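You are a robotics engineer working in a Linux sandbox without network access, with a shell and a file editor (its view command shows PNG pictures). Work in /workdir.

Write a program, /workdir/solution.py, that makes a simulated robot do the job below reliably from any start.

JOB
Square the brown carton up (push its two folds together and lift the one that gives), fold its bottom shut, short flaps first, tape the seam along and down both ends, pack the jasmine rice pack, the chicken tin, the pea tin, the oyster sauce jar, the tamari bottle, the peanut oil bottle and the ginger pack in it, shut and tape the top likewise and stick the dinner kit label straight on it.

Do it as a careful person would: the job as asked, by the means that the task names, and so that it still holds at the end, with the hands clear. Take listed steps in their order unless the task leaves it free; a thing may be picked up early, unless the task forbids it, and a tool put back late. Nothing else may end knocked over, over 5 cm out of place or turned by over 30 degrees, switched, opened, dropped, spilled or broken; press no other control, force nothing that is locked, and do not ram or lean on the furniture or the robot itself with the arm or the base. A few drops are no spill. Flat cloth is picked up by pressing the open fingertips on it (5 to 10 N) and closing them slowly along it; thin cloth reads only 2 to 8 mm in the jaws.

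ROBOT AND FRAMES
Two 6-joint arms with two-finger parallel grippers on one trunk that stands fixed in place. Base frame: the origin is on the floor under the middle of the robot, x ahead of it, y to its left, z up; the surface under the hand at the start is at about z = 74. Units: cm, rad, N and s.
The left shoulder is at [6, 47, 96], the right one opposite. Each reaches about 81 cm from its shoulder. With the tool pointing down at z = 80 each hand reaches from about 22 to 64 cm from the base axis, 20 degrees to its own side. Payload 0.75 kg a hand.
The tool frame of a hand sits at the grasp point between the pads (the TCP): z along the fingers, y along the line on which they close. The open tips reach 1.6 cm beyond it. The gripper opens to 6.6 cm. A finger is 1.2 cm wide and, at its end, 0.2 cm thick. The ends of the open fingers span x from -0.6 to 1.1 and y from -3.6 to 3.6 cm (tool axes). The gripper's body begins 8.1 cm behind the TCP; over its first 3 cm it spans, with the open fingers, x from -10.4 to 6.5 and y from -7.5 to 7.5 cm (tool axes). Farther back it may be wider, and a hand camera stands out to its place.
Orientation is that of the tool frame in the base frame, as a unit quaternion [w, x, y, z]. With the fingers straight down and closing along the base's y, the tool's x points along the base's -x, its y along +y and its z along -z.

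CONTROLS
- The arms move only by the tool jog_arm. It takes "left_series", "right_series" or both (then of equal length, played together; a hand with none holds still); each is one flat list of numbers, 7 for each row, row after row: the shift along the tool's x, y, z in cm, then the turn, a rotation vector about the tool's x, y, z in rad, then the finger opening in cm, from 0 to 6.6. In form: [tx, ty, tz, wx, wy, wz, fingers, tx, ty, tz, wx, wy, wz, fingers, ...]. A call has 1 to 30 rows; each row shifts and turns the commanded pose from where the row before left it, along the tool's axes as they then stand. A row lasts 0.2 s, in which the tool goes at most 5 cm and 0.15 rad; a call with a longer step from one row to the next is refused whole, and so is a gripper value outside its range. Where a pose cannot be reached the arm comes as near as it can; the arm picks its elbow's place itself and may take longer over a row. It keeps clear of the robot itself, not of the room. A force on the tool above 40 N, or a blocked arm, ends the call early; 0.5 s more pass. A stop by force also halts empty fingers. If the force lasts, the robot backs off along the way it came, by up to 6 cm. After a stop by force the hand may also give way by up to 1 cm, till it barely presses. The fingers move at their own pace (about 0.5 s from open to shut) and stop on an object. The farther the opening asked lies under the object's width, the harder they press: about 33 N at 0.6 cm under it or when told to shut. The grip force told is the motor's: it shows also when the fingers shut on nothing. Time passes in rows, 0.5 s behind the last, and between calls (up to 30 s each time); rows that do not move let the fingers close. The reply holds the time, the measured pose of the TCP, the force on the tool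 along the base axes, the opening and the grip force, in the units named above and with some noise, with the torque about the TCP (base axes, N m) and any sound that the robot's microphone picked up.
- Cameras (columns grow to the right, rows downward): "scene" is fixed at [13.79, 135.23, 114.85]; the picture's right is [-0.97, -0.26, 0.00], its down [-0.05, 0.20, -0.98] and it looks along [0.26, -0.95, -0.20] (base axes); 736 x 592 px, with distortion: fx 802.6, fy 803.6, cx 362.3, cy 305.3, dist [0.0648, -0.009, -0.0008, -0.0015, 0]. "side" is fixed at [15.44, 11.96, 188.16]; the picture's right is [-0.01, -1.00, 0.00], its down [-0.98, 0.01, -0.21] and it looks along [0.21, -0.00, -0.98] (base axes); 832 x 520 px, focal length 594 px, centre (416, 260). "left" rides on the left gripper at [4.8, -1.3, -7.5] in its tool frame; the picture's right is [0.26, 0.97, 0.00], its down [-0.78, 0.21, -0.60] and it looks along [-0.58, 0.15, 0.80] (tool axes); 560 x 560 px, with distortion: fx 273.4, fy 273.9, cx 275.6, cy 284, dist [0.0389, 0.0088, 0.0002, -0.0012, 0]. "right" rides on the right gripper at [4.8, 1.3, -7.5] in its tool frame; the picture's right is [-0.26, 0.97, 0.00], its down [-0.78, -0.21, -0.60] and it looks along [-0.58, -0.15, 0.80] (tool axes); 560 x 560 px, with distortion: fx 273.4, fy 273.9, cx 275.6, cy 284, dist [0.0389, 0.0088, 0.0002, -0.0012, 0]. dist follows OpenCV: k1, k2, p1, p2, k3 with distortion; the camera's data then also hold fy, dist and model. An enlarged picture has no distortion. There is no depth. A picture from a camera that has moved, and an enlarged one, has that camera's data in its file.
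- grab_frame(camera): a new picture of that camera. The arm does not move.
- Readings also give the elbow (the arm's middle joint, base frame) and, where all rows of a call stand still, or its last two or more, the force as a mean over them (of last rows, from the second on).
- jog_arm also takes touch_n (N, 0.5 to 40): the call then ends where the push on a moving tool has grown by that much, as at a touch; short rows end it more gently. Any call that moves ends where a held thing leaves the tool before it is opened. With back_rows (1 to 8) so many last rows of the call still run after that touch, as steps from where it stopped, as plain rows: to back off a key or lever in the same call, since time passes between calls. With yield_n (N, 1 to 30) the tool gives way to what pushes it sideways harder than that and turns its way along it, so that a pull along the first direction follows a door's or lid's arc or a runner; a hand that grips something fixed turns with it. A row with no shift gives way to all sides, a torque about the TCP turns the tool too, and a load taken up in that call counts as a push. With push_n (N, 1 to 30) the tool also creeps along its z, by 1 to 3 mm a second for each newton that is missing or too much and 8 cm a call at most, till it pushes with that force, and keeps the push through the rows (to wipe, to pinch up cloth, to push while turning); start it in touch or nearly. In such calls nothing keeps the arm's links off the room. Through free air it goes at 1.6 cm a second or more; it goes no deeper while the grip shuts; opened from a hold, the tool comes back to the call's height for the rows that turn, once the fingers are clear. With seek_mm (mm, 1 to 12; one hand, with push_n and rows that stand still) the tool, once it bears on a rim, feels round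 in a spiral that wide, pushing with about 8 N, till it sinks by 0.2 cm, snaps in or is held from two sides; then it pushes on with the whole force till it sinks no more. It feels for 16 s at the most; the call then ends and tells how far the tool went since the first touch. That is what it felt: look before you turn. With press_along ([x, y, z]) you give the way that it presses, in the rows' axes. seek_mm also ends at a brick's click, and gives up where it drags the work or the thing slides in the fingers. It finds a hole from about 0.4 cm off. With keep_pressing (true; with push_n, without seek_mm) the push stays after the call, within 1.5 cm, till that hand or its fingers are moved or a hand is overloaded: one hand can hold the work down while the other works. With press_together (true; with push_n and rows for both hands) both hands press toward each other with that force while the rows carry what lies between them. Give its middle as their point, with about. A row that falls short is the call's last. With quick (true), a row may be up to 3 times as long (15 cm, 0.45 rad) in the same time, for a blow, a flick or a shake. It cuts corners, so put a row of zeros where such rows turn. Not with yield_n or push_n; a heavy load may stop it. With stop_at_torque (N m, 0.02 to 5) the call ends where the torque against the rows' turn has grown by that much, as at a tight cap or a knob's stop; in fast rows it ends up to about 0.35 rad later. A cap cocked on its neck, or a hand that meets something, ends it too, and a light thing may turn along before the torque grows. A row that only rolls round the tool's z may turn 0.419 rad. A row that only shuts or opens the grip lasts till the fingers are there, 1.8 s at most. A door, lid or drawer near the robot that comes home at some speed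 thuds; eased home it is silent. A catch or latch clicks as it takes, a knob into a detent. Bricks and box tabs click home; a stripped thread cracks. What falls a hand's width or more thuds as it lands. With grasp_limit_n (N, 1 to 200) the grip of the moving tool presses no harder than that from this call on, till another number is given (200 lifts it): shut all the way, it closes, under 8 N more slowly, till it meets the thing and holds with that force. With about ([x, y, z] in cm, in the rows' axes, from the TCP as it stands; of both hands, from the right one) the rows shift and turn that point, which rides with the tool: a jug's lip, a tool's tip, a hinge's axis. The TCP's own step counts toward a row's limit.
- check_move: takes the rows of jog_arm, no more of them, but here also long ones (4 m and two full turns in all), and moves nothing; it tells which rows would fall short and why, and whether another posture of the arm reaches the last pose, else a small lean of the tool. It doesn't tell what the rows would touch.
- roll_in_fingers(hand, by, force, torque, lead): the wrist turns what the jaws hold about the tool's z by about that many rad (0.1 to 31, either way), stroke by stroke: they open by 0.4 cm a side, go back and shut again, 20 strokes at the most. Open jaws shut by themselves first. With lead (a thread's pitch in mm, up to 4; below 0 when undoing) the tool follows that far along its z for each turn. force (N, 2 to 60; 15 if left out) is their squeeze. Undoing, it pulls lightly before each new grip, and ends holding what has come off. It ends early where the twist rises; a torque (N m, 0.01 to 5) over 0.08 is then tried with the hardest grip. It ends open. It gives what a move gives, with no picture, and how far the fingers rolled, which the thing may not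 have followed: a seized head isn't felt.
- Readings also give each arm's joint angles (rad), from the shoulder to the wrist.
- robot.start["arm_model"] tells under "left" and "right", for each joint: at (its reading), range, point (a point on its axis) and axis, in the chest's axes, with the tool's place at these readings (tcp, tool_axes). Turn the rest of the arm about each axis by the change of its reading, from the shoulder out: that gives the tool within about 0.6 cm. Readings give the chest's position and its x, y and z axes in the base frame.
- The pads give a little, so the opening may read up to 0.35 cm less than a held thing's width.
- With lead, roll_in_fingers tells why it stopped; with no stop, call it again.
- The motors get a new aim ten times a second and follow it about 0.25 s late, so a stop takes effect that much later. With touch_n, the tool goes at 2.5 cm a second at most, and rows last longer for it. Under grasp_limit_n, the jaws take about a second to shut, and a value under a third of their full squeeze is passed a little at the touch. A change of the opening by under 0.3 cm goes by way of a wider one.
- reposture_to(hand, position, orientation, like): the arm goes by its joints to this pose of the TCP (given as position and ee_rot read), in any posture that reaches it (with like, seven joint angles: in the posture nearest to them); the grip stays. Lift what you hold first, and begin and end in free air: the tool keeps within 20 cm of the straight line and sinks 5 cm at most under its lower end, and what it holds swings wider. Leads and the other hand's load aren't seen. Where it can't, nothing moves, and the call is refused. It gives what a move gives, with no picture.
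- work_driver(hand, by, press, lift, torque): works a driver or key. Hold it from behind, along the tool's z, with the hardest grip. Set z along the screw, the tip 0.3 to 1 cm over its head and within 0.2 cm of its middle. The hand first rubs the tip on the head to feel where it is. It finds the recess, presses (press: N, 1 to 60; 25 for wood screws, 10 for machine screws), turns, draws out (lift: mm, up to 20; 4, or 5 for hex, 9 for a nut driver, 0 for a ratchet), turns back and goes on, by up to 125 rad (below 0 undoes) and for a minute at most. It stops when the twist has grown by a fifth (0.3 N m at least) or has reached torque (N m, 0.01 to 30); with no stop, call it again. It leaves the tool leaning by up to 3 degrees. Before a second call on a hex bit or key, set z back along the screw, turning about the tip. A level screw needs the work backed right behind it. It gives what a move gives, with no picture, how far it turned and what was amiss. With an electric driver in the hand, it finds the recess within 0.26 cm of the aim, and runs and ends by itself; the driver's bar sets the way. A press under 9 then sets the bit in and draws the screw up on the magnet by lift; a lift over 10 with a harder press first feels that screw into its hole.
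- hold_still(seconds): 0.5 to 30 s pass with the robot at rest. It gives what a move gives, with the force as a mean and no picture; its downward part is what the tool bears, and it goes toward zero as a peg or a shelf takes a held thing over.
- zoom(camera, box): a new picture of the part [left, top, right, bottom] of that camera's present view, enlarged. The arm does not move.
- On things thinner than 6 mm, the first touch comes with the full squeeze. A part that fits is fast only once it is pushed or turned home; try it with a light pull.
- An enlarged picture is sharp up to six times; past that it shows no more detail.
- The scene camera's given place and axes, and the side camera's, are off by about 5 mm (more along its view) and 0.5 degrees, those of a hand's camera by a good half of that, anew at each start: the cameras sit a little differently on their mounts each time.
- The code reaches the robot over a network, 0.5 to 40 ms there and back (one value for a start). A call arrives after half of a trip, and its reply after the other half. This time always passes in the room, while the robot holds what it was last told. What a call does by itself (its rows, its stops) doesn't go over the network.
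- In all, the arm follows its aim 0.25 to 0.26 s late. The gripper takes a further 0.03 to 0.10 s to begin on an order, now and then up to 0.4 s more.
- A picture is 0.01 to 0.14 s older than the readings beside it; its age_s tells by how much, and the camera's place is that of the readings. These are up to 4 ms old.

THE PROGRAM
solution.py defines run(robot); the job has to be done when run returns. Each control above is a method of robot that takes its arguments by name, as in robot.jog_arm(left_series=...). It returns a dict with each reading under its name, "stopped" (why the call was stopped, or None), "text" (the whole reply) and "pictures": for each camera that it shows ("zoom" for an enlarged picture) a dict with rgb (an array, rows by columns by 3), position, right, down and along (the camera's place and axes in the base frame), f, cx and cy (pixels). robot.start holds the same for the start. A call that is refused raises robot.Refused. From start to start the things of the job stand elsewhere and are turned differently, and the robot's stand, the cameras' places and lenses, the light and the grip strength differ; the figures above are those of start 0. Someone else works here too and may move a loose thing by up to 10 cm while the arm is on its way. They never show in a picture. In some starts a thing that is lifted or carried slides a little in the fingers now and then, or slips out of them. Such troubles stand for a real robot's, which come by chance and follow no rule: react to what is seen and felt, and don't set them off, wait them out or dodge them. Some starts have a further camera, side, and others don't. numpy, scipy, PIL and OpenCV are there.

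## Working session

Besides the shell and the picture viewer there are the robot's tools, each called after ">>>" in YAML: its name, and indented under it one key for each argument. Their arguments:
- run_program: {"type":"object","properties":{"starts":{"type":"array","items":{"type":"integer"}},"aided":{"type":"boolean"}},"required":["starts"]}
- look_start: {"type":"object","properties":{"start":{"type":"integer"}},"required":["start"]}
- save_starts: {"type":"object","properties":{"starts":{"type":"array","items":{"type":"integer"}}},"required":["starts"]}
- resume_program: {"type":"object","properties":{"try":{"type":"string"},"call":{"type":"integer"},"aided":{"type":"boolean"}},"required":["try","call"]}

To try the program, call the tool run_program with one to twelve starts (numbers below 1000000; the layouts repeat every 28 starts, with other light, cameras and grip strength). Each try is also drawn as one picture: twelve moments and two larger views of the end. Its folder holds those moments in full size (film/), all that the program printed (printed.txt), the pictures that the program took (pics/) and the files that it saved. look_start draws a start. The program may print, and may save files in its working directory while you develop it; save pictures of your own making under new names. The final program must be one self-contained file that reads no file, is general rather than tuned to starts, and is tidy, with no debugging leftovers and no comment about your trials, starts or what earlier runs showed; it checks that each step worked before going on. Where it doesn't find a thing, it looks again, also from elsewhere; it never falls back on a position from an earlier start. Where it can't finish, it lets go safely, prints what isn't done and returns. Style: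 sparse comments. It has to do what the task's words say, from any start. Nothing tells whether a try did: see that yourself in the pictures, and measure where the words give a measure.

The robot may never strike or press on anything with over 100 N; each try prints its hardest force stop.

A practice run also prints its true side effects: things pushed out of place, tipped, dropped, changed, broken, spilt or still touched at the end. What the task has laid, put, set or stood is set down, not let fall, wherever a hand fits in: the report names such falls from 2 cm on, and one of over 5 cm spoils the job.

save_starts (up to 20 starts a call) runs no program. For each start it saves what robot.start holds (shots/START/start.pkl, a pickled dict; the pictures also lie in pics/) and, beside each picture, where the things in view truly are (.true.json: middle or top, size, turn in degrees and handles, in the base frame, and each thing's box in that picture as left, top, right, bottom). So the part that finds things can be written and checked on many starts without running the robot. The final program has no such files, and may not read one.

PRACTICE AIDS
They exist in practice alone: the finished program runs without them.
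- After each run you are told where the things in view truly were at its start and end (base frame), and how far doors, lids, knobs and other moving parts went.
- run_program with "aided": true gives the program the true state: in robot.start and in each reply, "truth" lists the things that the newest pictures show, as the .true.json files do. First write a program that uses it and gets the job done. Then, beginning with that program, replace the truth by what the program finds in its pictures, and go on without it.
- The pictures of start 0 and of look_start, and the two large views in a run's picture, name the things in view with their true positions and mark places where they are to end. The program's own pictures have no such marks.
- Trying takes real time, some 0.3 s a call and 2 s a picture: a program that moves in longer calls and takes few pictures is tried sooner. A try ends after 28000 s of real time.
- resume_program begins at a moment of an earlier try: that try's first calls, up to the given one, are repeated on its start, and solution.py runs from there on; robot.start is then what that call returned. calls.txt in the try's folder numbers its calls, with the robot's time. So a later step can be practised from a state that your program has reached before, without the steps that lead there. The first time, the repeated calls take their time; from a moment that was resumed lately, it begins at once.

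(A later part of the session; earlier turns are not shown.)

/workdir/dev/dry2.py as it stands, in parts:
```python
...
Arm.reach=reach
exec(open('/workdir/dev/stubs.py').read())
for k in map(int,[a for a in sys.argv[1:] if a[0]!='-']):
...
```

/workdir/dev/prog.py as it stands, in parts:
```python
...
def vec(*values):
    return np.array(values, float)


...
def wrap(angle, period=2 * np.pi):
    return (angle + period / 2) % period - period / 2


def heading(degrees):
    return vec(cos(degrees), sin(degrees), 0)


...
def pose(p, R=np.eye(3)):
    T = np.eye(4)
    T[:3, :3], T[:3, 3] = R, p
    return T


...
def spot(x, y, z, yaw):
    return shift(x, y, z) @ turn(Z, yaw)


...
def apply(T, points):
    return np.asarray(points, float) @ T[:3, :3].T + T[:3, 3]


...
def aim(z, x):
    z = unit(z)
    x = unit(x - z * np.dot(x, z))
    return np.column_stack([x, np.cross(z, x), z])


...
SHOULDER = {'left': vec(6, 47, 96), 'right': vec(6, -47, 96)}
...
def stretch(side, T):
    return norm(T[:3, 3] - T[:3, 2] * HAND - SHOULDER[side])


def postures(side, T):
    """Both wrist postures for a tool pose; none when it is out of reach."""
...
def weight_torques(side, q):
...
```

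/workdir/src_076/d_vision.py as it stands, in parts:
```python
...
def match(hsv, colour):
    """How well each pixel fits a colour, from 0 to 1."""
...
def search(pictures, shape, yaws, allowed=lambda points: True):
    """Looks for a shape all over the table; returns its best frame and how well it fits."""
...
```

View /workdir/runs/076_start33/film/11_484s.png

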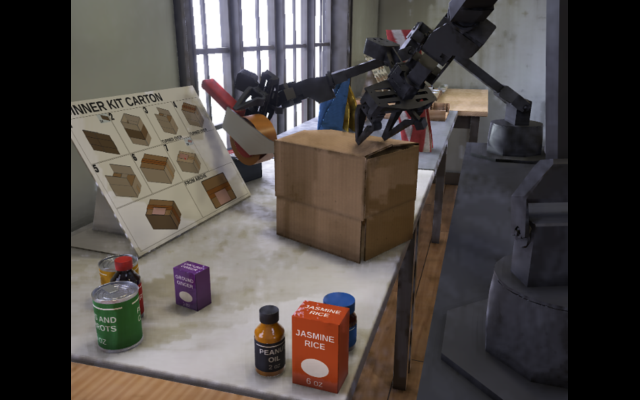

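```bash
cd /workdir; cat > dev/fw.py <<'E'
import re,sys,glob,math
for pat in sys.argv[1:]:
  for d in sorted(glob.glob(f'/workdir/runs/{pat}*')):
    L=[l for l in open(d+'/moves.txt') if re.match(r'\d+ ',l) and ' R(' in l]
    for i,l in enumerate(L[:-4]):
        m=re.search(r'R\(([-\d.]+),([-\d.]+),([-\d.]+)\)',l)
        if 'swing' in l and 'roll' in L[i+1] and float(m[1])>13:
            p=[float(x) for x in re.search(r'\| r \((.*?)\)',l)[1].split(',')]
            print(d[-11:].replace('start',''),l.split()[0],l.split()[1],p,'rad %.1f'%math.hypot(p[0]-6,p[1]+47),*[re.search(r'e\(.*?,.*?,(.*?)\)',k)[1]+re.search(r'F(\[.*?\])',k)[1].replace(' ','') for k in L[i:i+5]])
E
python3 dev/fw.py 074 076 | sort -k8 -n
```

```text
074_13 552 976.7 [62.6, -18.1, 90.7] rad 63.6 0.8[2,1,0] -0.4[18,-3,-10] -0.3[7,-7,-7] -0.0[9,-7,-8] -0.5[15,-6,-11]
074_13 541 961.1 [63.0, -17.7, 90.7] rad 64.1 0.9[-10,-2,0] -0.4[15,-2,-8] -0.4[13,-5,-9] -0.3[9,-7,-9] -0.6[9,-5,-11]
076_32 527 897.2 [62.9, -17.2, 94.0] rad 64.2 1.0[-8,-1,0] -0.5[15,1,-10] -0.2[11,-2,-10] -0.2[10,-3,-9] -0.1[15,-2,-11]
074_13 630 1116.9 [63.1, -17.1, 90.9] rad 64.5 0.9[-11,-3,0] -0.7[17,-2,-10] -0.6[6,-6,-8] -0.3[8,-6,-9] -0.6[8,-6,-11]
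074_13 708 1256.3 [63.1, -16.8, 91.0] rad 64.6 0.9[-10,-3,0] -0.8[17,-2,-9] -0.5[8,-4,-9] -0.4[6,-7,-10] -0.5[7,-6,-11]
/074_1 566 965.0 [64.5, -19.2, 88.3] rad 64.8 0.9[-12,-2,0] -0.6[19,-1,-11] -0.5[8,-6,-8] -0.2[5,-7,-8] -0.7[15,-4,-11]
074_27 590 1028.0 [64.7, -18.1, 90.2] rad 65.4 1.2[-12,-1,1] -0.9[17,-2,-11] -0.5[7,-7,-9] -0.4[7,-7,-9] -0.5[11,-5,-12]
/074_1 282 479.2 [65.7, -20.1, 96.1] rad 65.5 1.0[2,1,-1] -0.6[22,-2,-9] -0.5[8,-6,-8] -0.0[7,-7,-7] -0.6[17,-5,-11]
076_46 547 925.1 [64.8, -18.1, 89.4] rad 65.5 1.0[-13,-3,2] -0.6[18,-1,-10] -0.5[16,-3,-11] -0.5[12,-6,-10] -0.3[9,-6,-10]
074_24 508 897.5 [65.3, -18.7, 89.6] rad 65.7 0.9[-12,-2,1] -0.5[18,-3,-10] -0.3[19,-1,-10] -0.2[11,-6,-9] -0.8[9,-5,-11]
074_25 557 965.9 [65.3, -18.8, 87.8] rad 65.7 0.6[-12,-2,0] -0.7[14,-2,-9] -0.5[6,-5,-8] -0.3[9,-7,-10] -0.5[16,-5,-12]
074_19 530 912.3 [65.4, -18.5, 88.3] rad 65.9 0.9[-13,-2,1] -0.6[16,0,-10] -0.5[20,-2,-11] -0.4[16,-3,-13] -0.3[19,-3,-14]
074_25 635 1106.4 [65.4, -18.1, 88.1] rad 66.1 0.6[-11,-2,2] -0.7[17,0,-11] -0.4[14,-2,-10] -0.3[8,-6,-10] -0.7[11,-4,-12]
076_34 540 917.1 [65.2, -17.7, 89.8] rad 66.1 0.8[-12,-2,1] -1.0[19,0,-12] -0.6[12,-4,-10] -0.4[5,-7,-9] -0.4[8,-5,-12]
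074_13 288 488.0 [65.7, -18.5, 96.0] rad 66.2 0.7[-2,1,-1] -0.5[21,-1,-9] -0.4[11,-6,-8] -0.2[9,-7,-6] -1.1[14,-8,-9]
074_17 525 915.7 [65.7, -18.5, 88.9] rad 66.2 0.8[-12,-2,1] -0.5[17,1,-11] -0.4[8,-4,-8] -0.2[6,-5,-8] -0.4[9,-4,-11]
074_19 687 1190.7 [65.5, -17.9, 88.7] rad 66.2 1.2[-13,-2,2] -0.2[15,0,-11] -0.3[7,-4,-8] -0.3[10,-5,-8] -0.8[18,-2,-12]
074_10 521 894.1 [65.6, -18.0, 90.3] rad 66.3 0.9[-11,-2,1] -0.5[18,0,-10] -0.4[11,-4,-10] -0.2[7,-7,-9] -0.5[9,-6,-10]
074_19 609 1053.0 [65.5, -17.7, 88.4] rad 66.3 0.9[-12,-3,2] -0.8[18,0,-12] -0.3[19,-1,-14] -0.3[13,-4,-10] -0.6[14,-4,-13]
076_31 568 942.8 [65.4, -17.5, 90.0] rad 66.3 0.9[-12,-3,1] -0.6[19,1,-10] -0.3[16,-2,-10] -0.2[19,-1,-11] -0.2[17,-1,-12]
076_36 528 895.6 [65.8, -18.4, 89.4] rad 66.3 1.3[-16,-3,3] -0.9[17,0,-11] -0.7[9,-4,-9] -0.4[6,-5,-9] -0.3[6,-5,-9]
/074_1 271 463.0 [66.4, -19.5, 95.8] rad 66.4 0.8[2,1,0] -0.6[21,0,-10] -0.5[9,-4,-8] -0.3[9,-6,-8] -0.4[13,-4,-11]
/074_1 293 495.4 [66.4, -19.1, 96.1] rad 66.5 1.0[-14,-2,0] -0.8[22,-2,-9] -0.6[9,-5,-8] -0.3[12,-7,-8] -0.2[24,-4,-11]
076_46 263 449.3 [66.2, -18.8, 96.7] rad 66.5 1.0[0,1,0] -0.8[22,0,-11] -0.7[14,-3,-9] -0.5[10,-6,-11] -0.7[8,-7,-11]
074_19 256 431.4 [66.6, -19.4, 96.3] rad 66.6 0.7[1,1,-1] -0.7[20,0,-10] -0.4[19,-2,-10] -0.5[16,-3,-10] -0.4[15,-3,-11]
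074_25 713 1245.7 [65.8, -17.7, 88.2] rad 66.6 0.7[-11,-2,2] -0.9[17,0,-11] -0.5[9,-5,-8] -0.2[6,-6,-7] -0.5[16,-2,-11]
076_35 559 927.5 [66.5, -19.1, 90.1] rad 66.6 0.9[-11,-2,1] -0.6[19,1,-10] -0.5[7,-5,-8] -0.1[7,-6,-9] -0.4[14,-3,-11]
074_24 256 439.9 [66.4, -18.8, 95.8] rad 66.7 0.7[-1,1,-1] -0.6[20,-1,-9] -0.5[16,-1,-9] -0.4[8,-5,-9] -0.6[10,-5,-11]
076_37 539 907.4 [66.6, -19.1, 88.3] rad 66.7 0.9[-12,-3,0] -0.6[17,-2,-12] -0.4[9,-5,-9] -0.3[7,-7,-9] -0.3[6,-5,-9]
076_35 270 451.3 [66.7, -19.0, 96.1] rad 66.8 0.6[-4,0,-1] -0.5[18,0,-10] -0.2[20,0,-10] -0.2[14,-3,-9] -0.7[12,-4,-10]
074_17 272 453.2 [66.8, -19.1, 96.4] rad 66.9 0.5[2,0,-1] -0.5[19,1,-9] -0.3[18,0,-9] 0.2[20,-1,-10] -0.3[17,-3,-10]
076_30 515 887.9 [66.9, -19.2, 88.8] rad 66.9 1.3[-12,-2,0] -0.5[18,-1,-11] -0.3[5,-6,-8] -0.3[9,-6,-8] -0.6[16,-4,-10]
076_44 289 482.2 [67.0, -19.3, 95.9] rad 67.0 0.3[-1,-1,-1] -0.8[20,0,-9] -0.5[17,-2,-11] -0.3[18,-2,-10] -0.3[14,-2,-11]
074_25 283 492.8 [67.1, -18.0, 95.9] rad 67.6 0.7[2,0,-1] -0.7[21,0,-10] -0.6[15,-2,-11] -0.4[7,-4,-9] -0.6[10,-5,-10]
074_27 257 442.7 [66.9, -17.6, 96.0] rad 67.6 0.8[2,0,-1] -0.6[21,-1,-10] -0.5[15,-4,-10] -0.3[11,-6,-10] -0.6[14,-5,-10]
076_30 230 410.9 [67.6, -19.2, 96.6] rad 67.6 1.1[2,1,0] -0.8[20,0,-9] -0.4[20,-1,-10] -0.2[17,-2,-10] -0.3[19,-2,-11]
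076_32 241 410.8 [67.4, -18.7, 96.8] rad 67.6 0.8[1,1,0] -0.6[19,1,-10] -0.3[20,-1,-9] -0.2[20,-2,-10] -0.2[17,-1,-10]
074_15 256 427.7 [67.5, -18.8, 97.0] rad 67.7 0.7[3,1,-2] -0.7[20,2,-8] -0.5[12,-2,-10] -0.1[17,0,-9] -0.6[6,-4,-10]
076_28 257 438.5 [67.8, -18.2, 96.7] rad 68.2 0.8[-1,-1,-1] -0.9[22,1,-10] -0.4[19,-1,-10] -0.0[22,-1,-9] -0.5[17,-2,-10]
076_34 243 412.9 [67.7, -17.9, 96.4] rad 68.2 0.9[4,1,-1] -1.1[21,1,-10] -0.6[19,0,-11] -0.2[21,-1,-12] -0.2[23,-1,-12]
074_14 247 437.4 [68.5, -19.5, 97.0] rad 68.3 1.1[4,0,-1] -0.8[20,1,-10] -0.5[20,-1,-10] -0.0[21,-1,-9] -0.3[11,-3,-9]
076_37 257 444.8 [67.9, -18.1, 96.3] rad 68.3 0.8[3,0,-1] -0.6[21,0,-10] -0.3[19,0,-10] -0.2[22,-1,-9] -0.5[13,-2,-10]
076_31 284 461.8 [68.1, -18.0, 96.2] rad 68.5 1.0[4,1,-1] -0.7[21,2,-9] -0.2[19,0,-10] -0.2[21,-1,-10] -0.6[17,-2,-10]
076_36 242 415.8 [68.1, -18.0, 96.4] rad 68.5 0.9[4,2,-1] -0.8[22,1,-10] -0.6[13,-2,-10] -0.3[12,-2,-10] -0.4[8,-4,-11]
076_44 385 642.1 [69.2, -20.4, 98.3] rad 68.6 1.0[1,0,0] -2.6[22,4,-14] -3.4[31,5,-20] 0.0[1,0,-3] -2.3[1,1,-10]
076_28 351 597.0 [69.8, -21.3, 95.9] rad 68.8 -0.1[2,1,0] -3.0[21,4,-14] -3.8[27,6,-19] -3.6[25,6,-19] -4.9[22,6,-22]
074_10 241 408.5 [68.6, -16.9, 96.1] rad 69.5 0.7[-2,0,-1] -0.6[22,0,-9] -0.4[22,0,-10] -0.3[18,-2,-10] -0.1[20,-1,-10]
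076_33 274 470.1 [68.4, -15.7, 95.9] rad 69.8 0.7[2,1,-2] -2.8[35,4,-16] 0.0[4,1,-3] -2.7[23,0,-10] -1.4[13,-2,-10]
076_48 258 463.8 [68.0, -13.2, 102.0] rad 70.6 0.8[1,1,-1] 0.0[-9,-4,-4] -4.0[14,1,-14] -3.7[33,6,-18] 0.0[1,0,-3]
```

```bash
cd /workdir; cat > dev/fw.py <<'E'
import re,sys,glob,math
sys.path.insert(0,'/workdir/dev')
from prog import *
out=[]
for pat in sys.argv[1:]:
  for d in sorted(glob.glob(f'/workdir/runs/{pat}*')):
    L=[l for l in open(d+'/moves.txt') if re.match(r'\d+ ',l) and ' R(' in l]
    for i,l in enumerate(L[:-4]):
        m=re.search(r'R\(([-\d.]+),([-\d.]+),([-\d.]+)\)',l)
        if 'swing' in l and 'roll' in L[i+1] and float(m[1])>13:
            p=vec(*[float(x) for x in re.search(r'\| r \((.*?)\)',l)[1].split(',')])
            c=vec(*[float(x) for x in re.search(r' C\((.*?)\)',l)[1].split(',')]); yaw=wrap(float(re.search(r' y([-\d]+)',l)[1]),180)
            z=heading(yaw+90); side=1 if c[2]>85 else np.sign((c-(40,-1,0))@z); mid=c-8.16*z*side
            roller=apply(spot(*mid,yaw),(float(m[1]),0,float(m[3])+5.6))
            q=postures('right',pose(p,aim(z,X)))[0]; com=p+0.45*(roller-p)
            t=weight_torques('right',q)[1]+3.2*(com-SHOULDER['right'])@heading(np.degrees(q[0]))/100
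            out.append((t,d[-11:].replace('start',''),l.split()[0],mid[:2].round(1),yaw,'st %.1f'%stretch('right',pose(p,aim(z,X))),'el %.0f'%np.degrees(np.arcsin((p-roller)[2]/17.7)),min(float(re.search(r'e\(.*?,.*?,(.*?)\)',k)[1]) for k in L[i:i+5])))
for o in sorted(out,key=lambda o:o[0])[::1]: print('%.2f'%o[0],*o[1:])
E
python3 dev/fw.py 074 076 | tail -42; cat src/g_carton.py
```

```text
11.71 074_27 590 [39.3 -1.6] -34.0 st 49.4 el 22 -0.9
11.74 074_13 288 [39.6 -0.7] -33.0 st 50.2 el 16 -1.1
11.79 076_46 547 [38.6 -1.2] -32.0 st 50.1 el 20 -0.6
11.81 076_46 263 [39.2 -1.8] -32.0 st 50.9 el 18 -0.8
11.83 074_19 256 [39.5 -2. ] -33.0 st 50.9 el 17 -0.7
11.85 /074_1 293 [39.5 -2. ] -32.0 st 51.0 el 15 -0.8
11.85 074_24 508 [39.8 -1.5] -32.0 st 50.4 el 21 -0.8
11.86 076_34 540 [39.2 -1.4] -33.0 st 50.3 el 22 -1.0
11.86 074_25 557 [39.6 -0.8] -33.0 st 50.4 el 16 -0.7
11.87 /074_1 271 [39.8 -1.9] -31.0 st 51.2 el 15 -0.6
11.88 074_19 530 [38.8 -0.8] -33.0 st 50.5 el 17 -0.6
11.90 074_17 272 [40.  -1.3] -33.0 st 51.1 el 18 -0.5
11.90 074_24 256 [39.  -2.3] -31.0 st 51.3 el 15 -0.6
11.91 076_31 568 [39.3 -1.5] -33.0 st 50.5 el 22 -0.6
11.92 074_25 635 [39.4 -0.5] -33.0 st 50.6 el 17 -0.7
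11.92 074_10 521 [38.9 -0.9] -32.0 st 50.8 el 23 -0.5
11.93 074_19 687 [38.6 -0.6] -33.0 st 50.7 el 17 -0.8
11.95 074_19 609 [38.7 -0.7] -33.0 st 50.8 el 17 -0.8
11.95 074_17 525 [39.3 -1.3] -32.0 st 51.0 el 19 -0.5
11.96 076_35 270 [40.1 -1.9] -31.0 st 51.6 el 17 -0.7
11.97 076_36 528 [39.8 -0.9] -32.0 st 51.0 el 19 -0.9
12.00 076_44 289 [40.2 -1.8] -31.0 st 51.8 el 17 -0.8
12.03 074_27 257 [39.7 -1.3] -33.0 st 51.6 el 16 -0.6
12.04 076_32 241 [40.6 -1.9] -33.0 st 51.8 el 18 -0.6
12.04 074_25 713 [39.3 -0.4] -32.0 st 51.3 el 17 -0.9
12.04 076_35 559 [40.9 -2.1] -32.0 st 51.4 el 23 -0.6
12.06 076_37 539 [40.5 -2.2] -33.0 st 51.5 el 17 -0.6
12.07 074_25 283 [39.5 -1.5] -32.0 st 51.9 el 15 -0.7
12.07 076_30 230 [39.8 -2.2] -32.0 st 52.2 el 17 -0.8
12.10 074_15 256 [40.  -0.9] -31.0 st 52.4 el 19 -0.7
12.11 076_30 515 [40.8 -1.8] -33.0 st 51.7 el 17 -0.6
12.18 076_28 257 [40.4 -0.9] -32.0 st 52.6 el 18 -0.9
12.21 076_34 243 [40. -2.] -31.0 st 52.8 el 17 -1.1
12.22 074_14 247 [40.4 -2. ] -32.0 st 53.0 el 18 -0.8
12.30 076_37 257 [39.6 -2.5] -29.0 st 53.4 el 17 -0.6
12.31 076_44 385 [43.5 -3.4] -32.0 st 53.5 el 23 -3.4
12.32 076_31 284 [40.  -2.4] -30.0 st 53.4 el 16 -0.7
12.32 076_36 242 [40.4 -1.7] -30.0 st 53.4 el 17 -0.8
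12.36 076_28 351 [43.5 -3. ] -34.0 st 53.4 el 19 -4.9
12.55 074_10 241 [40.1 -1.7] -28.0 st 54.7 el 16 -0.6
12.67 076_33 274 [39.9 -1.3] -26.0 st 55.3 el 16 -2.8
12.82 076_48 258 [42.  -1.1] -23.0 st 56.7 el 38 -4.0
# ---- The carton ----

INVERTED, UPRIGHT = TABLE + 13.6, TABLE + 5.8
SPREAD = -69


def on_flap(carton, k, angle, point, along, camera):
    """The tool pose with the tips at a point of a flap; the directions are the carton's."""
    R = carton.frame[:3, :3]
    return tip(apply(carton.flap(k, angle), point), R @ along, R @ camera)


def on_bed(start, end, share, s, height=0):
    """A fingertip on the flat carton, a share of its way from one spot to another."""
    point = apply(blend(start, end, share), (np.clip(40 - (start + end)[0, 3] / 2, -4, 2), 14.5 * s - 7.5, 1 - 0.2 * s + height))
    outward = (point - SHOULDER[SIDES[s < 0]]) * (1, 1, 0)
    return tip(point, lean(np.clip(2 * norm(outward) - 102, 10, 40), outward), -outward)


def on_fold(bed, s, angle, press=0.0, lift=0.0):
    """An edge of the closed tips pressing into the left or right fold of a lying carton that is open by an angle."""
    late = np.interp(angle, (50, 90), (0, 1))
    bed = bed @ shift(0, -4 * late, 0)
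    if s > 0:
        return bed @ tip((0, 11 - press, 0.22 + 0.3 * late + lift), lean(34 + 10 * late, -Y), -X) @ shift(0, 0.2, 0)
    point = (0, press - 11 - 16 * cos(angle), 0.43 + 16 * sin(angle) + lift)
    return bed @ tip(point, lean(23 + late * np.interp(bed[1, 3], (6, 17), (-15, 7)), Y), Y) @ shift(-0.55, 0, 0)


def pinch(carton, k, off=0.0):
    return carton.flap(k, carton.upper[k]) @ tip((off, -2 if k == FAR else -2.8, 6.05), lean(45, Y), Y if k == FAR else -Y)


def sheared(cell, corner):
    """The inverted carton on the spot where its corners are bent."""
    far = spot(48, np.clip(0.4 * cell.bed[1, 3] - 5, -7, 0.5) + (90 - corner) / 9, INVERTED + 0.5, 0)
    return Carton(far @ inv(Carton(np.eye(4), corner).wall(FAR)), corner)


def clamp(frame, s, grip, slope, gap):
    """Open tips against a long wall, toward the upper flaps' side by a slope."""
    camera, twist = grip
    point = shift(0, s * (8.35 + gap + 0.55 * abs(sin(slope))), -3)
    return frame @ point @ turn(Y, twist) @ tip(0, vec(0, -s * cos(slope), -sin(slope)), camera * Z)


def choose_sites(cell):
    def room(bed):
        return min(2, clearance(Carton.lying(*bed[:2, 3], 0).parts() + hand_parts(on_fold(bed, -1, 0, -2), 0), tools))

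    tools = cell.gun.parts() + cell.feeder.parts()
    cell.bed = max((spot(46, y, TABLE, 0) for y in range(-8, 19)), key=room)
    x = np.clip(cell.front + 9, 39, 40)
    cell.bottom_site, cell.top_site = spot(x, -1, INVERTED, -36), spot(x, -1, UPRIGHT, -34)


def workroom(cell):
    """What the carton and the left hand will sweep until the bottom is shut."""
    beds = [blend(cell.carton.bed, cell.bed, t) for t in np.linspace(0, 1, 5)]
    frames = [blend(sheared(cell, 90).frame, cell.bottom_site, t) for t in (0.5, 1)]
    parts = [Part(bed, (-15, -28.5, 0), (15, 12.5, 9)) for bed in beds] + [Part(T, (-13, -10, -14), (13, 10, 0)) for T in frames]
    parts += [part for corner in range(40, 141, 20) for part in sheared(cell, corner).parts()]
    hands = [on_bed(cell.carton.bed, cell.bed, share, 1) for share in np.linspace(0, 1, 5)]
    hands += [on_fold(cell.bed, 1, angle, press) for angle, press in ((0, -1.7), (90, -1.2))]
    return parts + [part for T in hands for part in hand_parts(T, 0)]


def packing_room(cell):
    hands = [clamp(cell.top_site @ turn(Y, 180), 1, (camera, 0), -42, gap) for camera in (-1, 1) for gap in (-1, 4)]
    parts = [Part(cell.top_site, (-x, -y, -6), (x, y, 6)) for x, y in ((20, 9), (12, 17))]
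    return parts + [part for T in hands for part in hand_parts(T, 0)]


def make_room(cell, needed):
    """Clears what is needed now, and as far as it can leaves the groceries ready for packing."""
    def stow(thing):
        return clearance(thing.parts(), needed) < -0.5 and set_aside(cell, cell.left, thing, needed)

    needed, later = ([Part(part.frame, -part.half - 1, part.half + 1, None, part.curved) for part in parts]
                     for parts in (needed, packing_room(cell)))
    carton, waiting = Carton(cell.top_site, 90, [SPREAD] * 4, 90), cell.groceries
    for _ in range(12):
        left = [thing for thing in waiting if not make_handy(cell, thing, carton, needed + later)]
        if len(left) == len(waiting) and not any(stow(thing) or hand_over(cell, thing) for thing in left):
            break
        waiting = left
    require(all(clearance(thing.parts(), needed) > -1.5 for thing in waiting), 'there is no room for the carton')


def slide_to_bed(cell):
    for count in tries(5, 'the flat carton does not slide'):
        cell.measure(cell.right, 0.5)
        ends = cell.carton.bed, cell.bed
        if np.dot(apart(*ends), (1, 20)) < 2 + 0.4 * count:
            return
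        for arm in cell.arms:
            arm.grip = 0
            arm.reach(on_bed(*ends, 0, arm.sign, 3), on_bed(*ends, 1, arm.sign))
        cell.both(lambda s: [on_bed(*ends, 0, s)], 4, lambda s: -3 * Z)
        cell.both(lambda s: [on_bed(*ends, share, s) for share in np.linspace(0, 1, 6)], 7, lambda s: -4 * Z)
        cell.both(lambda s: [on_bed(*ends, 1, s, 5)], 10)
        cell.carton.become(Carton.lying(*cell.bed[:2, 3], 0))
        cell.left.park()


def open_up(cell):
    """Pushes the two folds together and lifts the one that gives."""
    def squeeze(force, *angles):
        diagonal = unit((0, 22 + 16 * cos(angles[-1]), -16 * sin(angles[-1])))
        cell.both(lambda s: [on_fold(beds[s], s, max(a, ajar)) for a in angles], 4, lambda s: force * (diagonal if s < 0 else -Y))

    ajar = cell.carton.corner - 3 if cell.carton.corner > 7 else 0
    bed = cell.carton.bed @ shift(0, 1.2, 0)
    for arm in cell.arms:
        arm.grip = 0
        arm.reach(on_fold(cell.carton.bed, arm.sign, ajar, -1.2, 4), on_fold(bed, arm.sign, ajar), on_fold(bed, arm.sign, 90))
    cell.both(lambda s: [on_fold(cell.carton.bed, s, ajar, -1.2)], 4, lambda s: -1.5 * Z)
    beds = {arm.sign: pose(arm.lag * (1, arm.sign > 0, 1)) @ bed for arm in cell.arms}
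    cell.right.move(*[on_fold(beds[-1], -1, max(1.2, ajar), press) for press in (-2.2, 0)], speed=3)
    for force, *angles in ((8, 0.4), (20, 8), (20, 16), (8, 25, 35), (6, 50))[3 * (ajar > 8):]:
        squeeze(force, *angles)
    if (cell.left.lag - cell.right.lag) @ bed[:3, 1] < 2.3:
        squeeze(4, 65, 80, 90)
        cell.right.move(*[on_fold(bed, -1, 90, press, lift) for press, lift in ((-3, 0), (-11, 2), (-19, 6))])
        cell.carton.become(Carton.lying(*apply(bed, -4 * Y)[:2], bearing(bed[:3, 0]), 30))
    else:
        squeeze(8, 35, 20, 2)
        cell.right.move(on_fold(bed, -1, 2, -2), on_fold(bed, -1, 2, -2, 8), speed=6)
    cell.left.move(on_fold(beds[1], 1, 50, -0.5, 0.3), speed=4)
    cell.left.slide(0, 0, 12)
    cell.left.park()
    cell.measure(cell.right, 8)
    require(cell.carton.corner > 23, 'the carton did not open')


def take_flap(cell, arm, way, *later):
    """Pinches a flap; a function gives the poses and openings on the way there, from the carton as last measured."""
    for _ in tries(3, 'the fingers miss the flap'):
        poses, gaps = zip(*way())
        arm.grip = gaps[0]
        arm.reach(*poses, *later)
        for T, gap in zip(poses[1:], gaps[1:]):
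            arm.grip = gap
            arm.move(T, speed=6)
        if arm.clasp(0.3):
            return
        arm.fingers(2.5)
        arm.move(*poses[::-1], speed=8)
        cell.measure(arm, 8)


def stand_up(cell):
    """Takes the carton by a short bottom flap and stands it on its top flaps."""
    def way():
        T = pinch(carton, FAR)
        return [(shift(0, 0, 5) @ T @ shift(-2, 0, -6.3), 4.5), (T @ shift(-2, 0, -6.3), 4.5), (T, 4.5)]

    carton, arm, end = cell.carton, cell.right, sheared(cell, 46)
    take_flap(cell, arm, way, shift(0, 0, 14) @ pinch(carton, FAR))
    arm.carry(carton)
    arm.slide(0, 0, 14)
    arm.reach(shift(0, 0, 5) @ pinch(end, FAR), pinch(end, FAR), pinch(Carton(cell.bottom_site), FAR))
    arm.move(pinch(end, FAR), speed=6)
    arm.carry()
    carton.become(end)
    cell.measure(cell.left, 8)


def square(cell):
    """Bends the corners past square, so that they stay square, and carries the carton to where it is closed."""
    def bring(*cartons, speed=12, lift=1.3):
        cell.both(lambda s: [shift(0, 0, lift) @ pinch(carton, 1 + s) for carton in cartons], speed)

    def way():
        return [(pinch(cell.carton, NEAR, off) @ shift(0, 0, -back), gap)
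                for off, back, gap in ((0.5, 7, 3.4), (0.5, 1.2, 3.4), (0, 1.2, 1.4), (0, 0, 1.4))]

    arm, site, corner = cell.left, cell.bottom_site, 90
    take_flap(cell, arm, way, *[pinch(sheared(cell, a), NEAR) for a in (46, 90, 150)], pinch(Carton(site), NEAR))
    bring(*[sheared(cell, a) for a in np.linspace(cell.carton.corner, 152, 14)])
    cell.wait(2)
    bring(*[sheared(cell, a) for a in np.linspace(152, 90, 9)])
    bring(*[Carton(blend(sheared(cell, 90).frame, shift(0, 0, 0.5) @ site, t)) for t in np.linspace(0, 1, 6)], speed=8)
    for _ in tries(4, 'the carton does not stay square'):
        cell.carton.become(Carton(site))
        bring(Carton(site, corner), speed=4, lift=0)
        arm.fingers(4.5)
        arm.back(7)
        cell.measure(arm, 5)
        if abs(cell.carton.corner - 90) < 3.6:
            return
        corner += 90 - cell.carton.corner
        take_flap(cell, arm, way)


def fold_short_flap(cell, arm):
    """Bends a short flap far into the carton, so that it stays level."""
    def pushing(*steps):
        return [crease @ tip((-inward, 3 + drift * (z < 5), z), lean(tilt, Y), -Y) for inward, z, tilt in steps]

    crease = cell.carton.flap(1 + arm.sign, 0)
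    for drift in (0, 1, -1):
        way = pushing((-2, 10, 40), (-2, 6.5, 35), (1, 6.5, 35), (4, 4, 30), (4.5, 0, 25), (3.5, -3.3, 20), (1.85 + 0.35 * arm.sign, -4, 20))
        arm.grip = 0
        arm.reach(*way)
        arm.move(*way, speed=7)
        jammed = arm.lag[2] > 2.5
        cell.wait(0.5 if jammed else 10)
        arm.move(*pushing((4, -2, 20), (5, 4, 30), (5, 10, 40))[int(jammed):], speed=10)
        if not jammed:
            break
    cell.carton.upper[1 + arm.sign] = 88


def straddle_seam(cell):
    way = [cell.carton.top @ tip((-6, y, z), lean(40, X), -X) for y, z in ((2.5, 9.5), (2, 6), (1, 3), (0, 0.3))]
    cell.left.grip = OPEN
    cell.left.reach(*way)
    cell.left.move(*way, speed=8)
    cell.left.move(way[-1], push=-9 * Z)


def hold_seam(cell):
    """The left hand leaves its long flap and comes down on both, which frees the right hand; False if one gets away."""
    arm = cell.left
    arm.move(shift(0, 0, 3) @ arm.goal, shift(1, 5, 10) @ arm.goal)
    cell.carton.upper[:] = 90, 50, 90, 90
    straddle_seam(cell)
    cell.carton.upper[:] = 90
    cell.right.move(shift(0, 0, 3) @ cell.right.goal, shift(-2, -10, 8) @ cell.right.goal)
    if cell.flaps_down(cell.measure(cell.right, 3, 1), (LEFT, RIGHT), (SPREAD, 30, 50)):
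        return True
    arm.slide(0, 0, 12, speed=8)
    cell.carton.upper[1::2] = 30
    return False


def shut_bottom(cell):
    def folding(s, angle, off=0.5, x=-2.5):
        return on_flap(carton, 2 - s, angle, (off, -s * x, 6 - angle / 90), lean(46 - angle / 15, -s * Y), -Y)

    def steadying():
        T = on_flap(carton, LEFT, carton.upper[LEFT], (0, 5, 6.4), lean(20, X), X)
        return [(T @ shift(0, 0, -4), 4.5), (T, 4.5)]

    carton, left, right = cell.carton, cell.left, cell.right
    fold_short_flap(cell, left)
    for count in tries(3, 'a short flap stands up again'):
        take_flap(cell, left, steadying)
        if not count:
            right.fingers(4)
            right.back(6)
        fold_short_flap(cell, right)
        left.fingers(4)
        left.back(4)
        left.park()
        if cell.flaps_down(cell.measure(right, 2, 10), (FAR, NEAR), (10, 35, 55)) and carton.upper[FAR] > 83 - 4 * count:
            break
        right.park()
    for _ in tries(3, 'the long flaps do not stay down'):
        for arm in cell.arms:
            arm.grip = OPEN
            arm.reach(shift(0, 0, 1) @ folding(arm.sign, 0, 4), folding(arm.sign, 0), folding(arm.sign, 91))
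        cell.both(lambda s: [folding(s, 0, 2.5)])
        cell.both(lambda s: [folding(s, angle) for angle in range(0, 92, 13)], 6)
        right.move(folding(-1, 91, x=5), speed=6)
        if hold_seam(cell):
            return


def turn_over(cell):
    def way(s, grip, direction):
        begin = [shift(0, 0, z) @ clamp(start, s, grip, slope, gap) for z, slope, gap in ((6, 42, 4), (0, 42, 2), (0, 42, -1), (9, 35, -1))]
        end = [shift(0, 0, z) @ clamp(cell.top_site @ turn(Y, 180), s, grip, -slope, gap)
               for z, slope, gap in ((11, 35, -1), (3, 41, -0.8), (0.3, 42, -0.4), (0.3, 42, 2.5), (8, 42, 5))]
        return begin + [clamp(spot(41, -1, 97, -5) @ turn(Y, direction * a), s, grip, 0, -1) for a in range(0, 181, 20)] + end

    def best(arm, direction):
        ways = [way(arm.sign, (camera, twist), direction) for twist in (0, -8, 8) for camera in (1, -1)]
        return max(((min(0.15, arm.entry(w)[0]), w) for w in ways), key=lambda r: r[0])

    def follow(first, last, speed):
        cell.move({arm: plan[arm][1][first:last] for arm in cell.arms}, speed)

    start = cell.carton.frame
    plan = max(({arm: best(arm, direction) for arm in cell.arms} for direction in (1, -1)), key=lambda p: min(r[0] for r in p.values()))
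    for arm in cell.arms:
        arm.grip = OPEN
        arm.reach(*plan[arm][1])
    for leg in ((1, 2, 18), (2, 3, 4), (3, 4, 8), (4, 15, 18)):
        follow(*leg)
    with contextlib.suppress(Trouble):
        follow(15, 17, 6)
    follow(17, 18, 5)
    follow(18, 19, 18)
    cell.carton.become(Carton(cell.top_site, 180 - cell.carton.corner, lower=90))
    cell.right.park()
    cell.measure(cell.left)


def spread_flaps(cell):
    """Bends the top flaps outward, out of the hand's way."""
    def long(s, angle, off):
        return on_flap(carton, 2 - s, angle, (off, 0, 6), lean(20 + angle / 20, 0.6 * X - s * Y), -X)

    def short(s, angle, off):
        return on_flap(carton, 1 + s, angle, (off, 0, 6), lean(20, 0.3 * X - s * Y), -X)

    carton = cell.carton
    for arm in cell.arms:
        arm.grip = 0
        arm.reach(shift(0, 0, 5) @ long(arm.sign, 0, -2), long(arm.sign, -120, 0), short(arm.sign, -120, 0))
    for inside in (long, short):
        cell.both(lambda s: [inside(s, 0, -2)] + [inside(s, -a, -0.6) for a in range(0, 121, 15)], 8)
        cell.wait(8)
        cell.both(lambda s: [inside(s, -a, -1.5) for a in (90, 60, 30, 0)], 10)
    carton.upper[:] = SPREAD


def shut_top(cell):
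    def short(s, angle, off, r, side=0):
        toward = -s * Y + s * X * np.interp(angle, (0, 50, 75), (0.45, 0.3, 0))
        return on_flap(carton, 1 + s, angle, (off, side, r), lean(np.interp(angle, (-50, 25), (42, 32)), toward), toward)

    def wedge(x, z):
        return carton.top @ tip((x, 4, z), lean(35, -Y), -Y)

    def fold_short():
        """Lifts and folds both short flaps; the open left hand then keeps them down, a finger on each."""
        lift = ((-70, 2.6, 9.5), (-70, 2.7, 7.4), (-50, 2.6, 6.3), (-25, 1.5, 5.8), (0, 0.7, 6), (25, 0.6, 6), (50, 0.5, 6), (75, 0.3, 6), (92, 0.2, 6))
        for arm in cell.arms:
            arm.grip = 0
            arm.reach(shift(0, 0, 3) @ short(arm.sign, *lift[0]), *[short(arm.sign, *step) for step in lift])
        cell.both(lambda s: [short(s, *step) for step in lift], 8)
        left.move(wedge(-8, 8))
        left.fingers(OPEN)
        cell.move({left: [wedge(*xz) for xz in ((-7.5, 6.5), (-4, 5.5), (-1.5, 2.5), (-0.8, 1.2), (0, 0.3), (0, -1.6))],
                   right: [short(-1, 100, 0.2, 5.5, -4)]}, 6)
        right.move(short(-1, 90, 6, 6, -6), short(-1, 90, 9, 6, -16))
        carton.upper[::2] = 95

    def fold_long(arm):
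        toward = arm.sign * (0.25 * X - Y)
        way = [on_flap(carton, 2 - arm.sign, angle, (off, 3, r), lean(tilt, toward), toward) for angle, off, r, tilt in (
            (-70, 2.4, 10, 55), (-70, 2.2, 7.1, 55), (-50, 1.6, 6.2, 55), (-25, 0.8, 6, 50), (0, 0.5, 6, 45), (25, 0.5, 6, 40),
            (50, 0.5, 6, 40), (75, 0.3, 5.5, 40), (90, -0.4, 5, 40))]
        arm.grip = 0
        arm.reach(shift(0, 0, 6) @ way[0], *way)
        arm.move(*way, speed=8)
        carton.upper[2 - arm.sign] = 90

    carton, left, right = cell.carton, cell.left, cell.right
    cell.measure(left, 1, 8)
    for _ in tries(3, 'the short flaps do not stay down'):
        fold_short()
        if cell.flaps_down(cell.measure(right, 1, 4), (FAR, NEAR), (SPREAD, -40, 0, 30)):
            break
        left.move(wedge(0, 11))
        carton.upper[::2] = 0
    for _ in tries(3, 'the long flaps do not stay down'):
        fold_long(right)
        left.slide(0, 0, 8.6)
        fold_long(left)
        if hold_seam(cell):
            return
        left.park()
```

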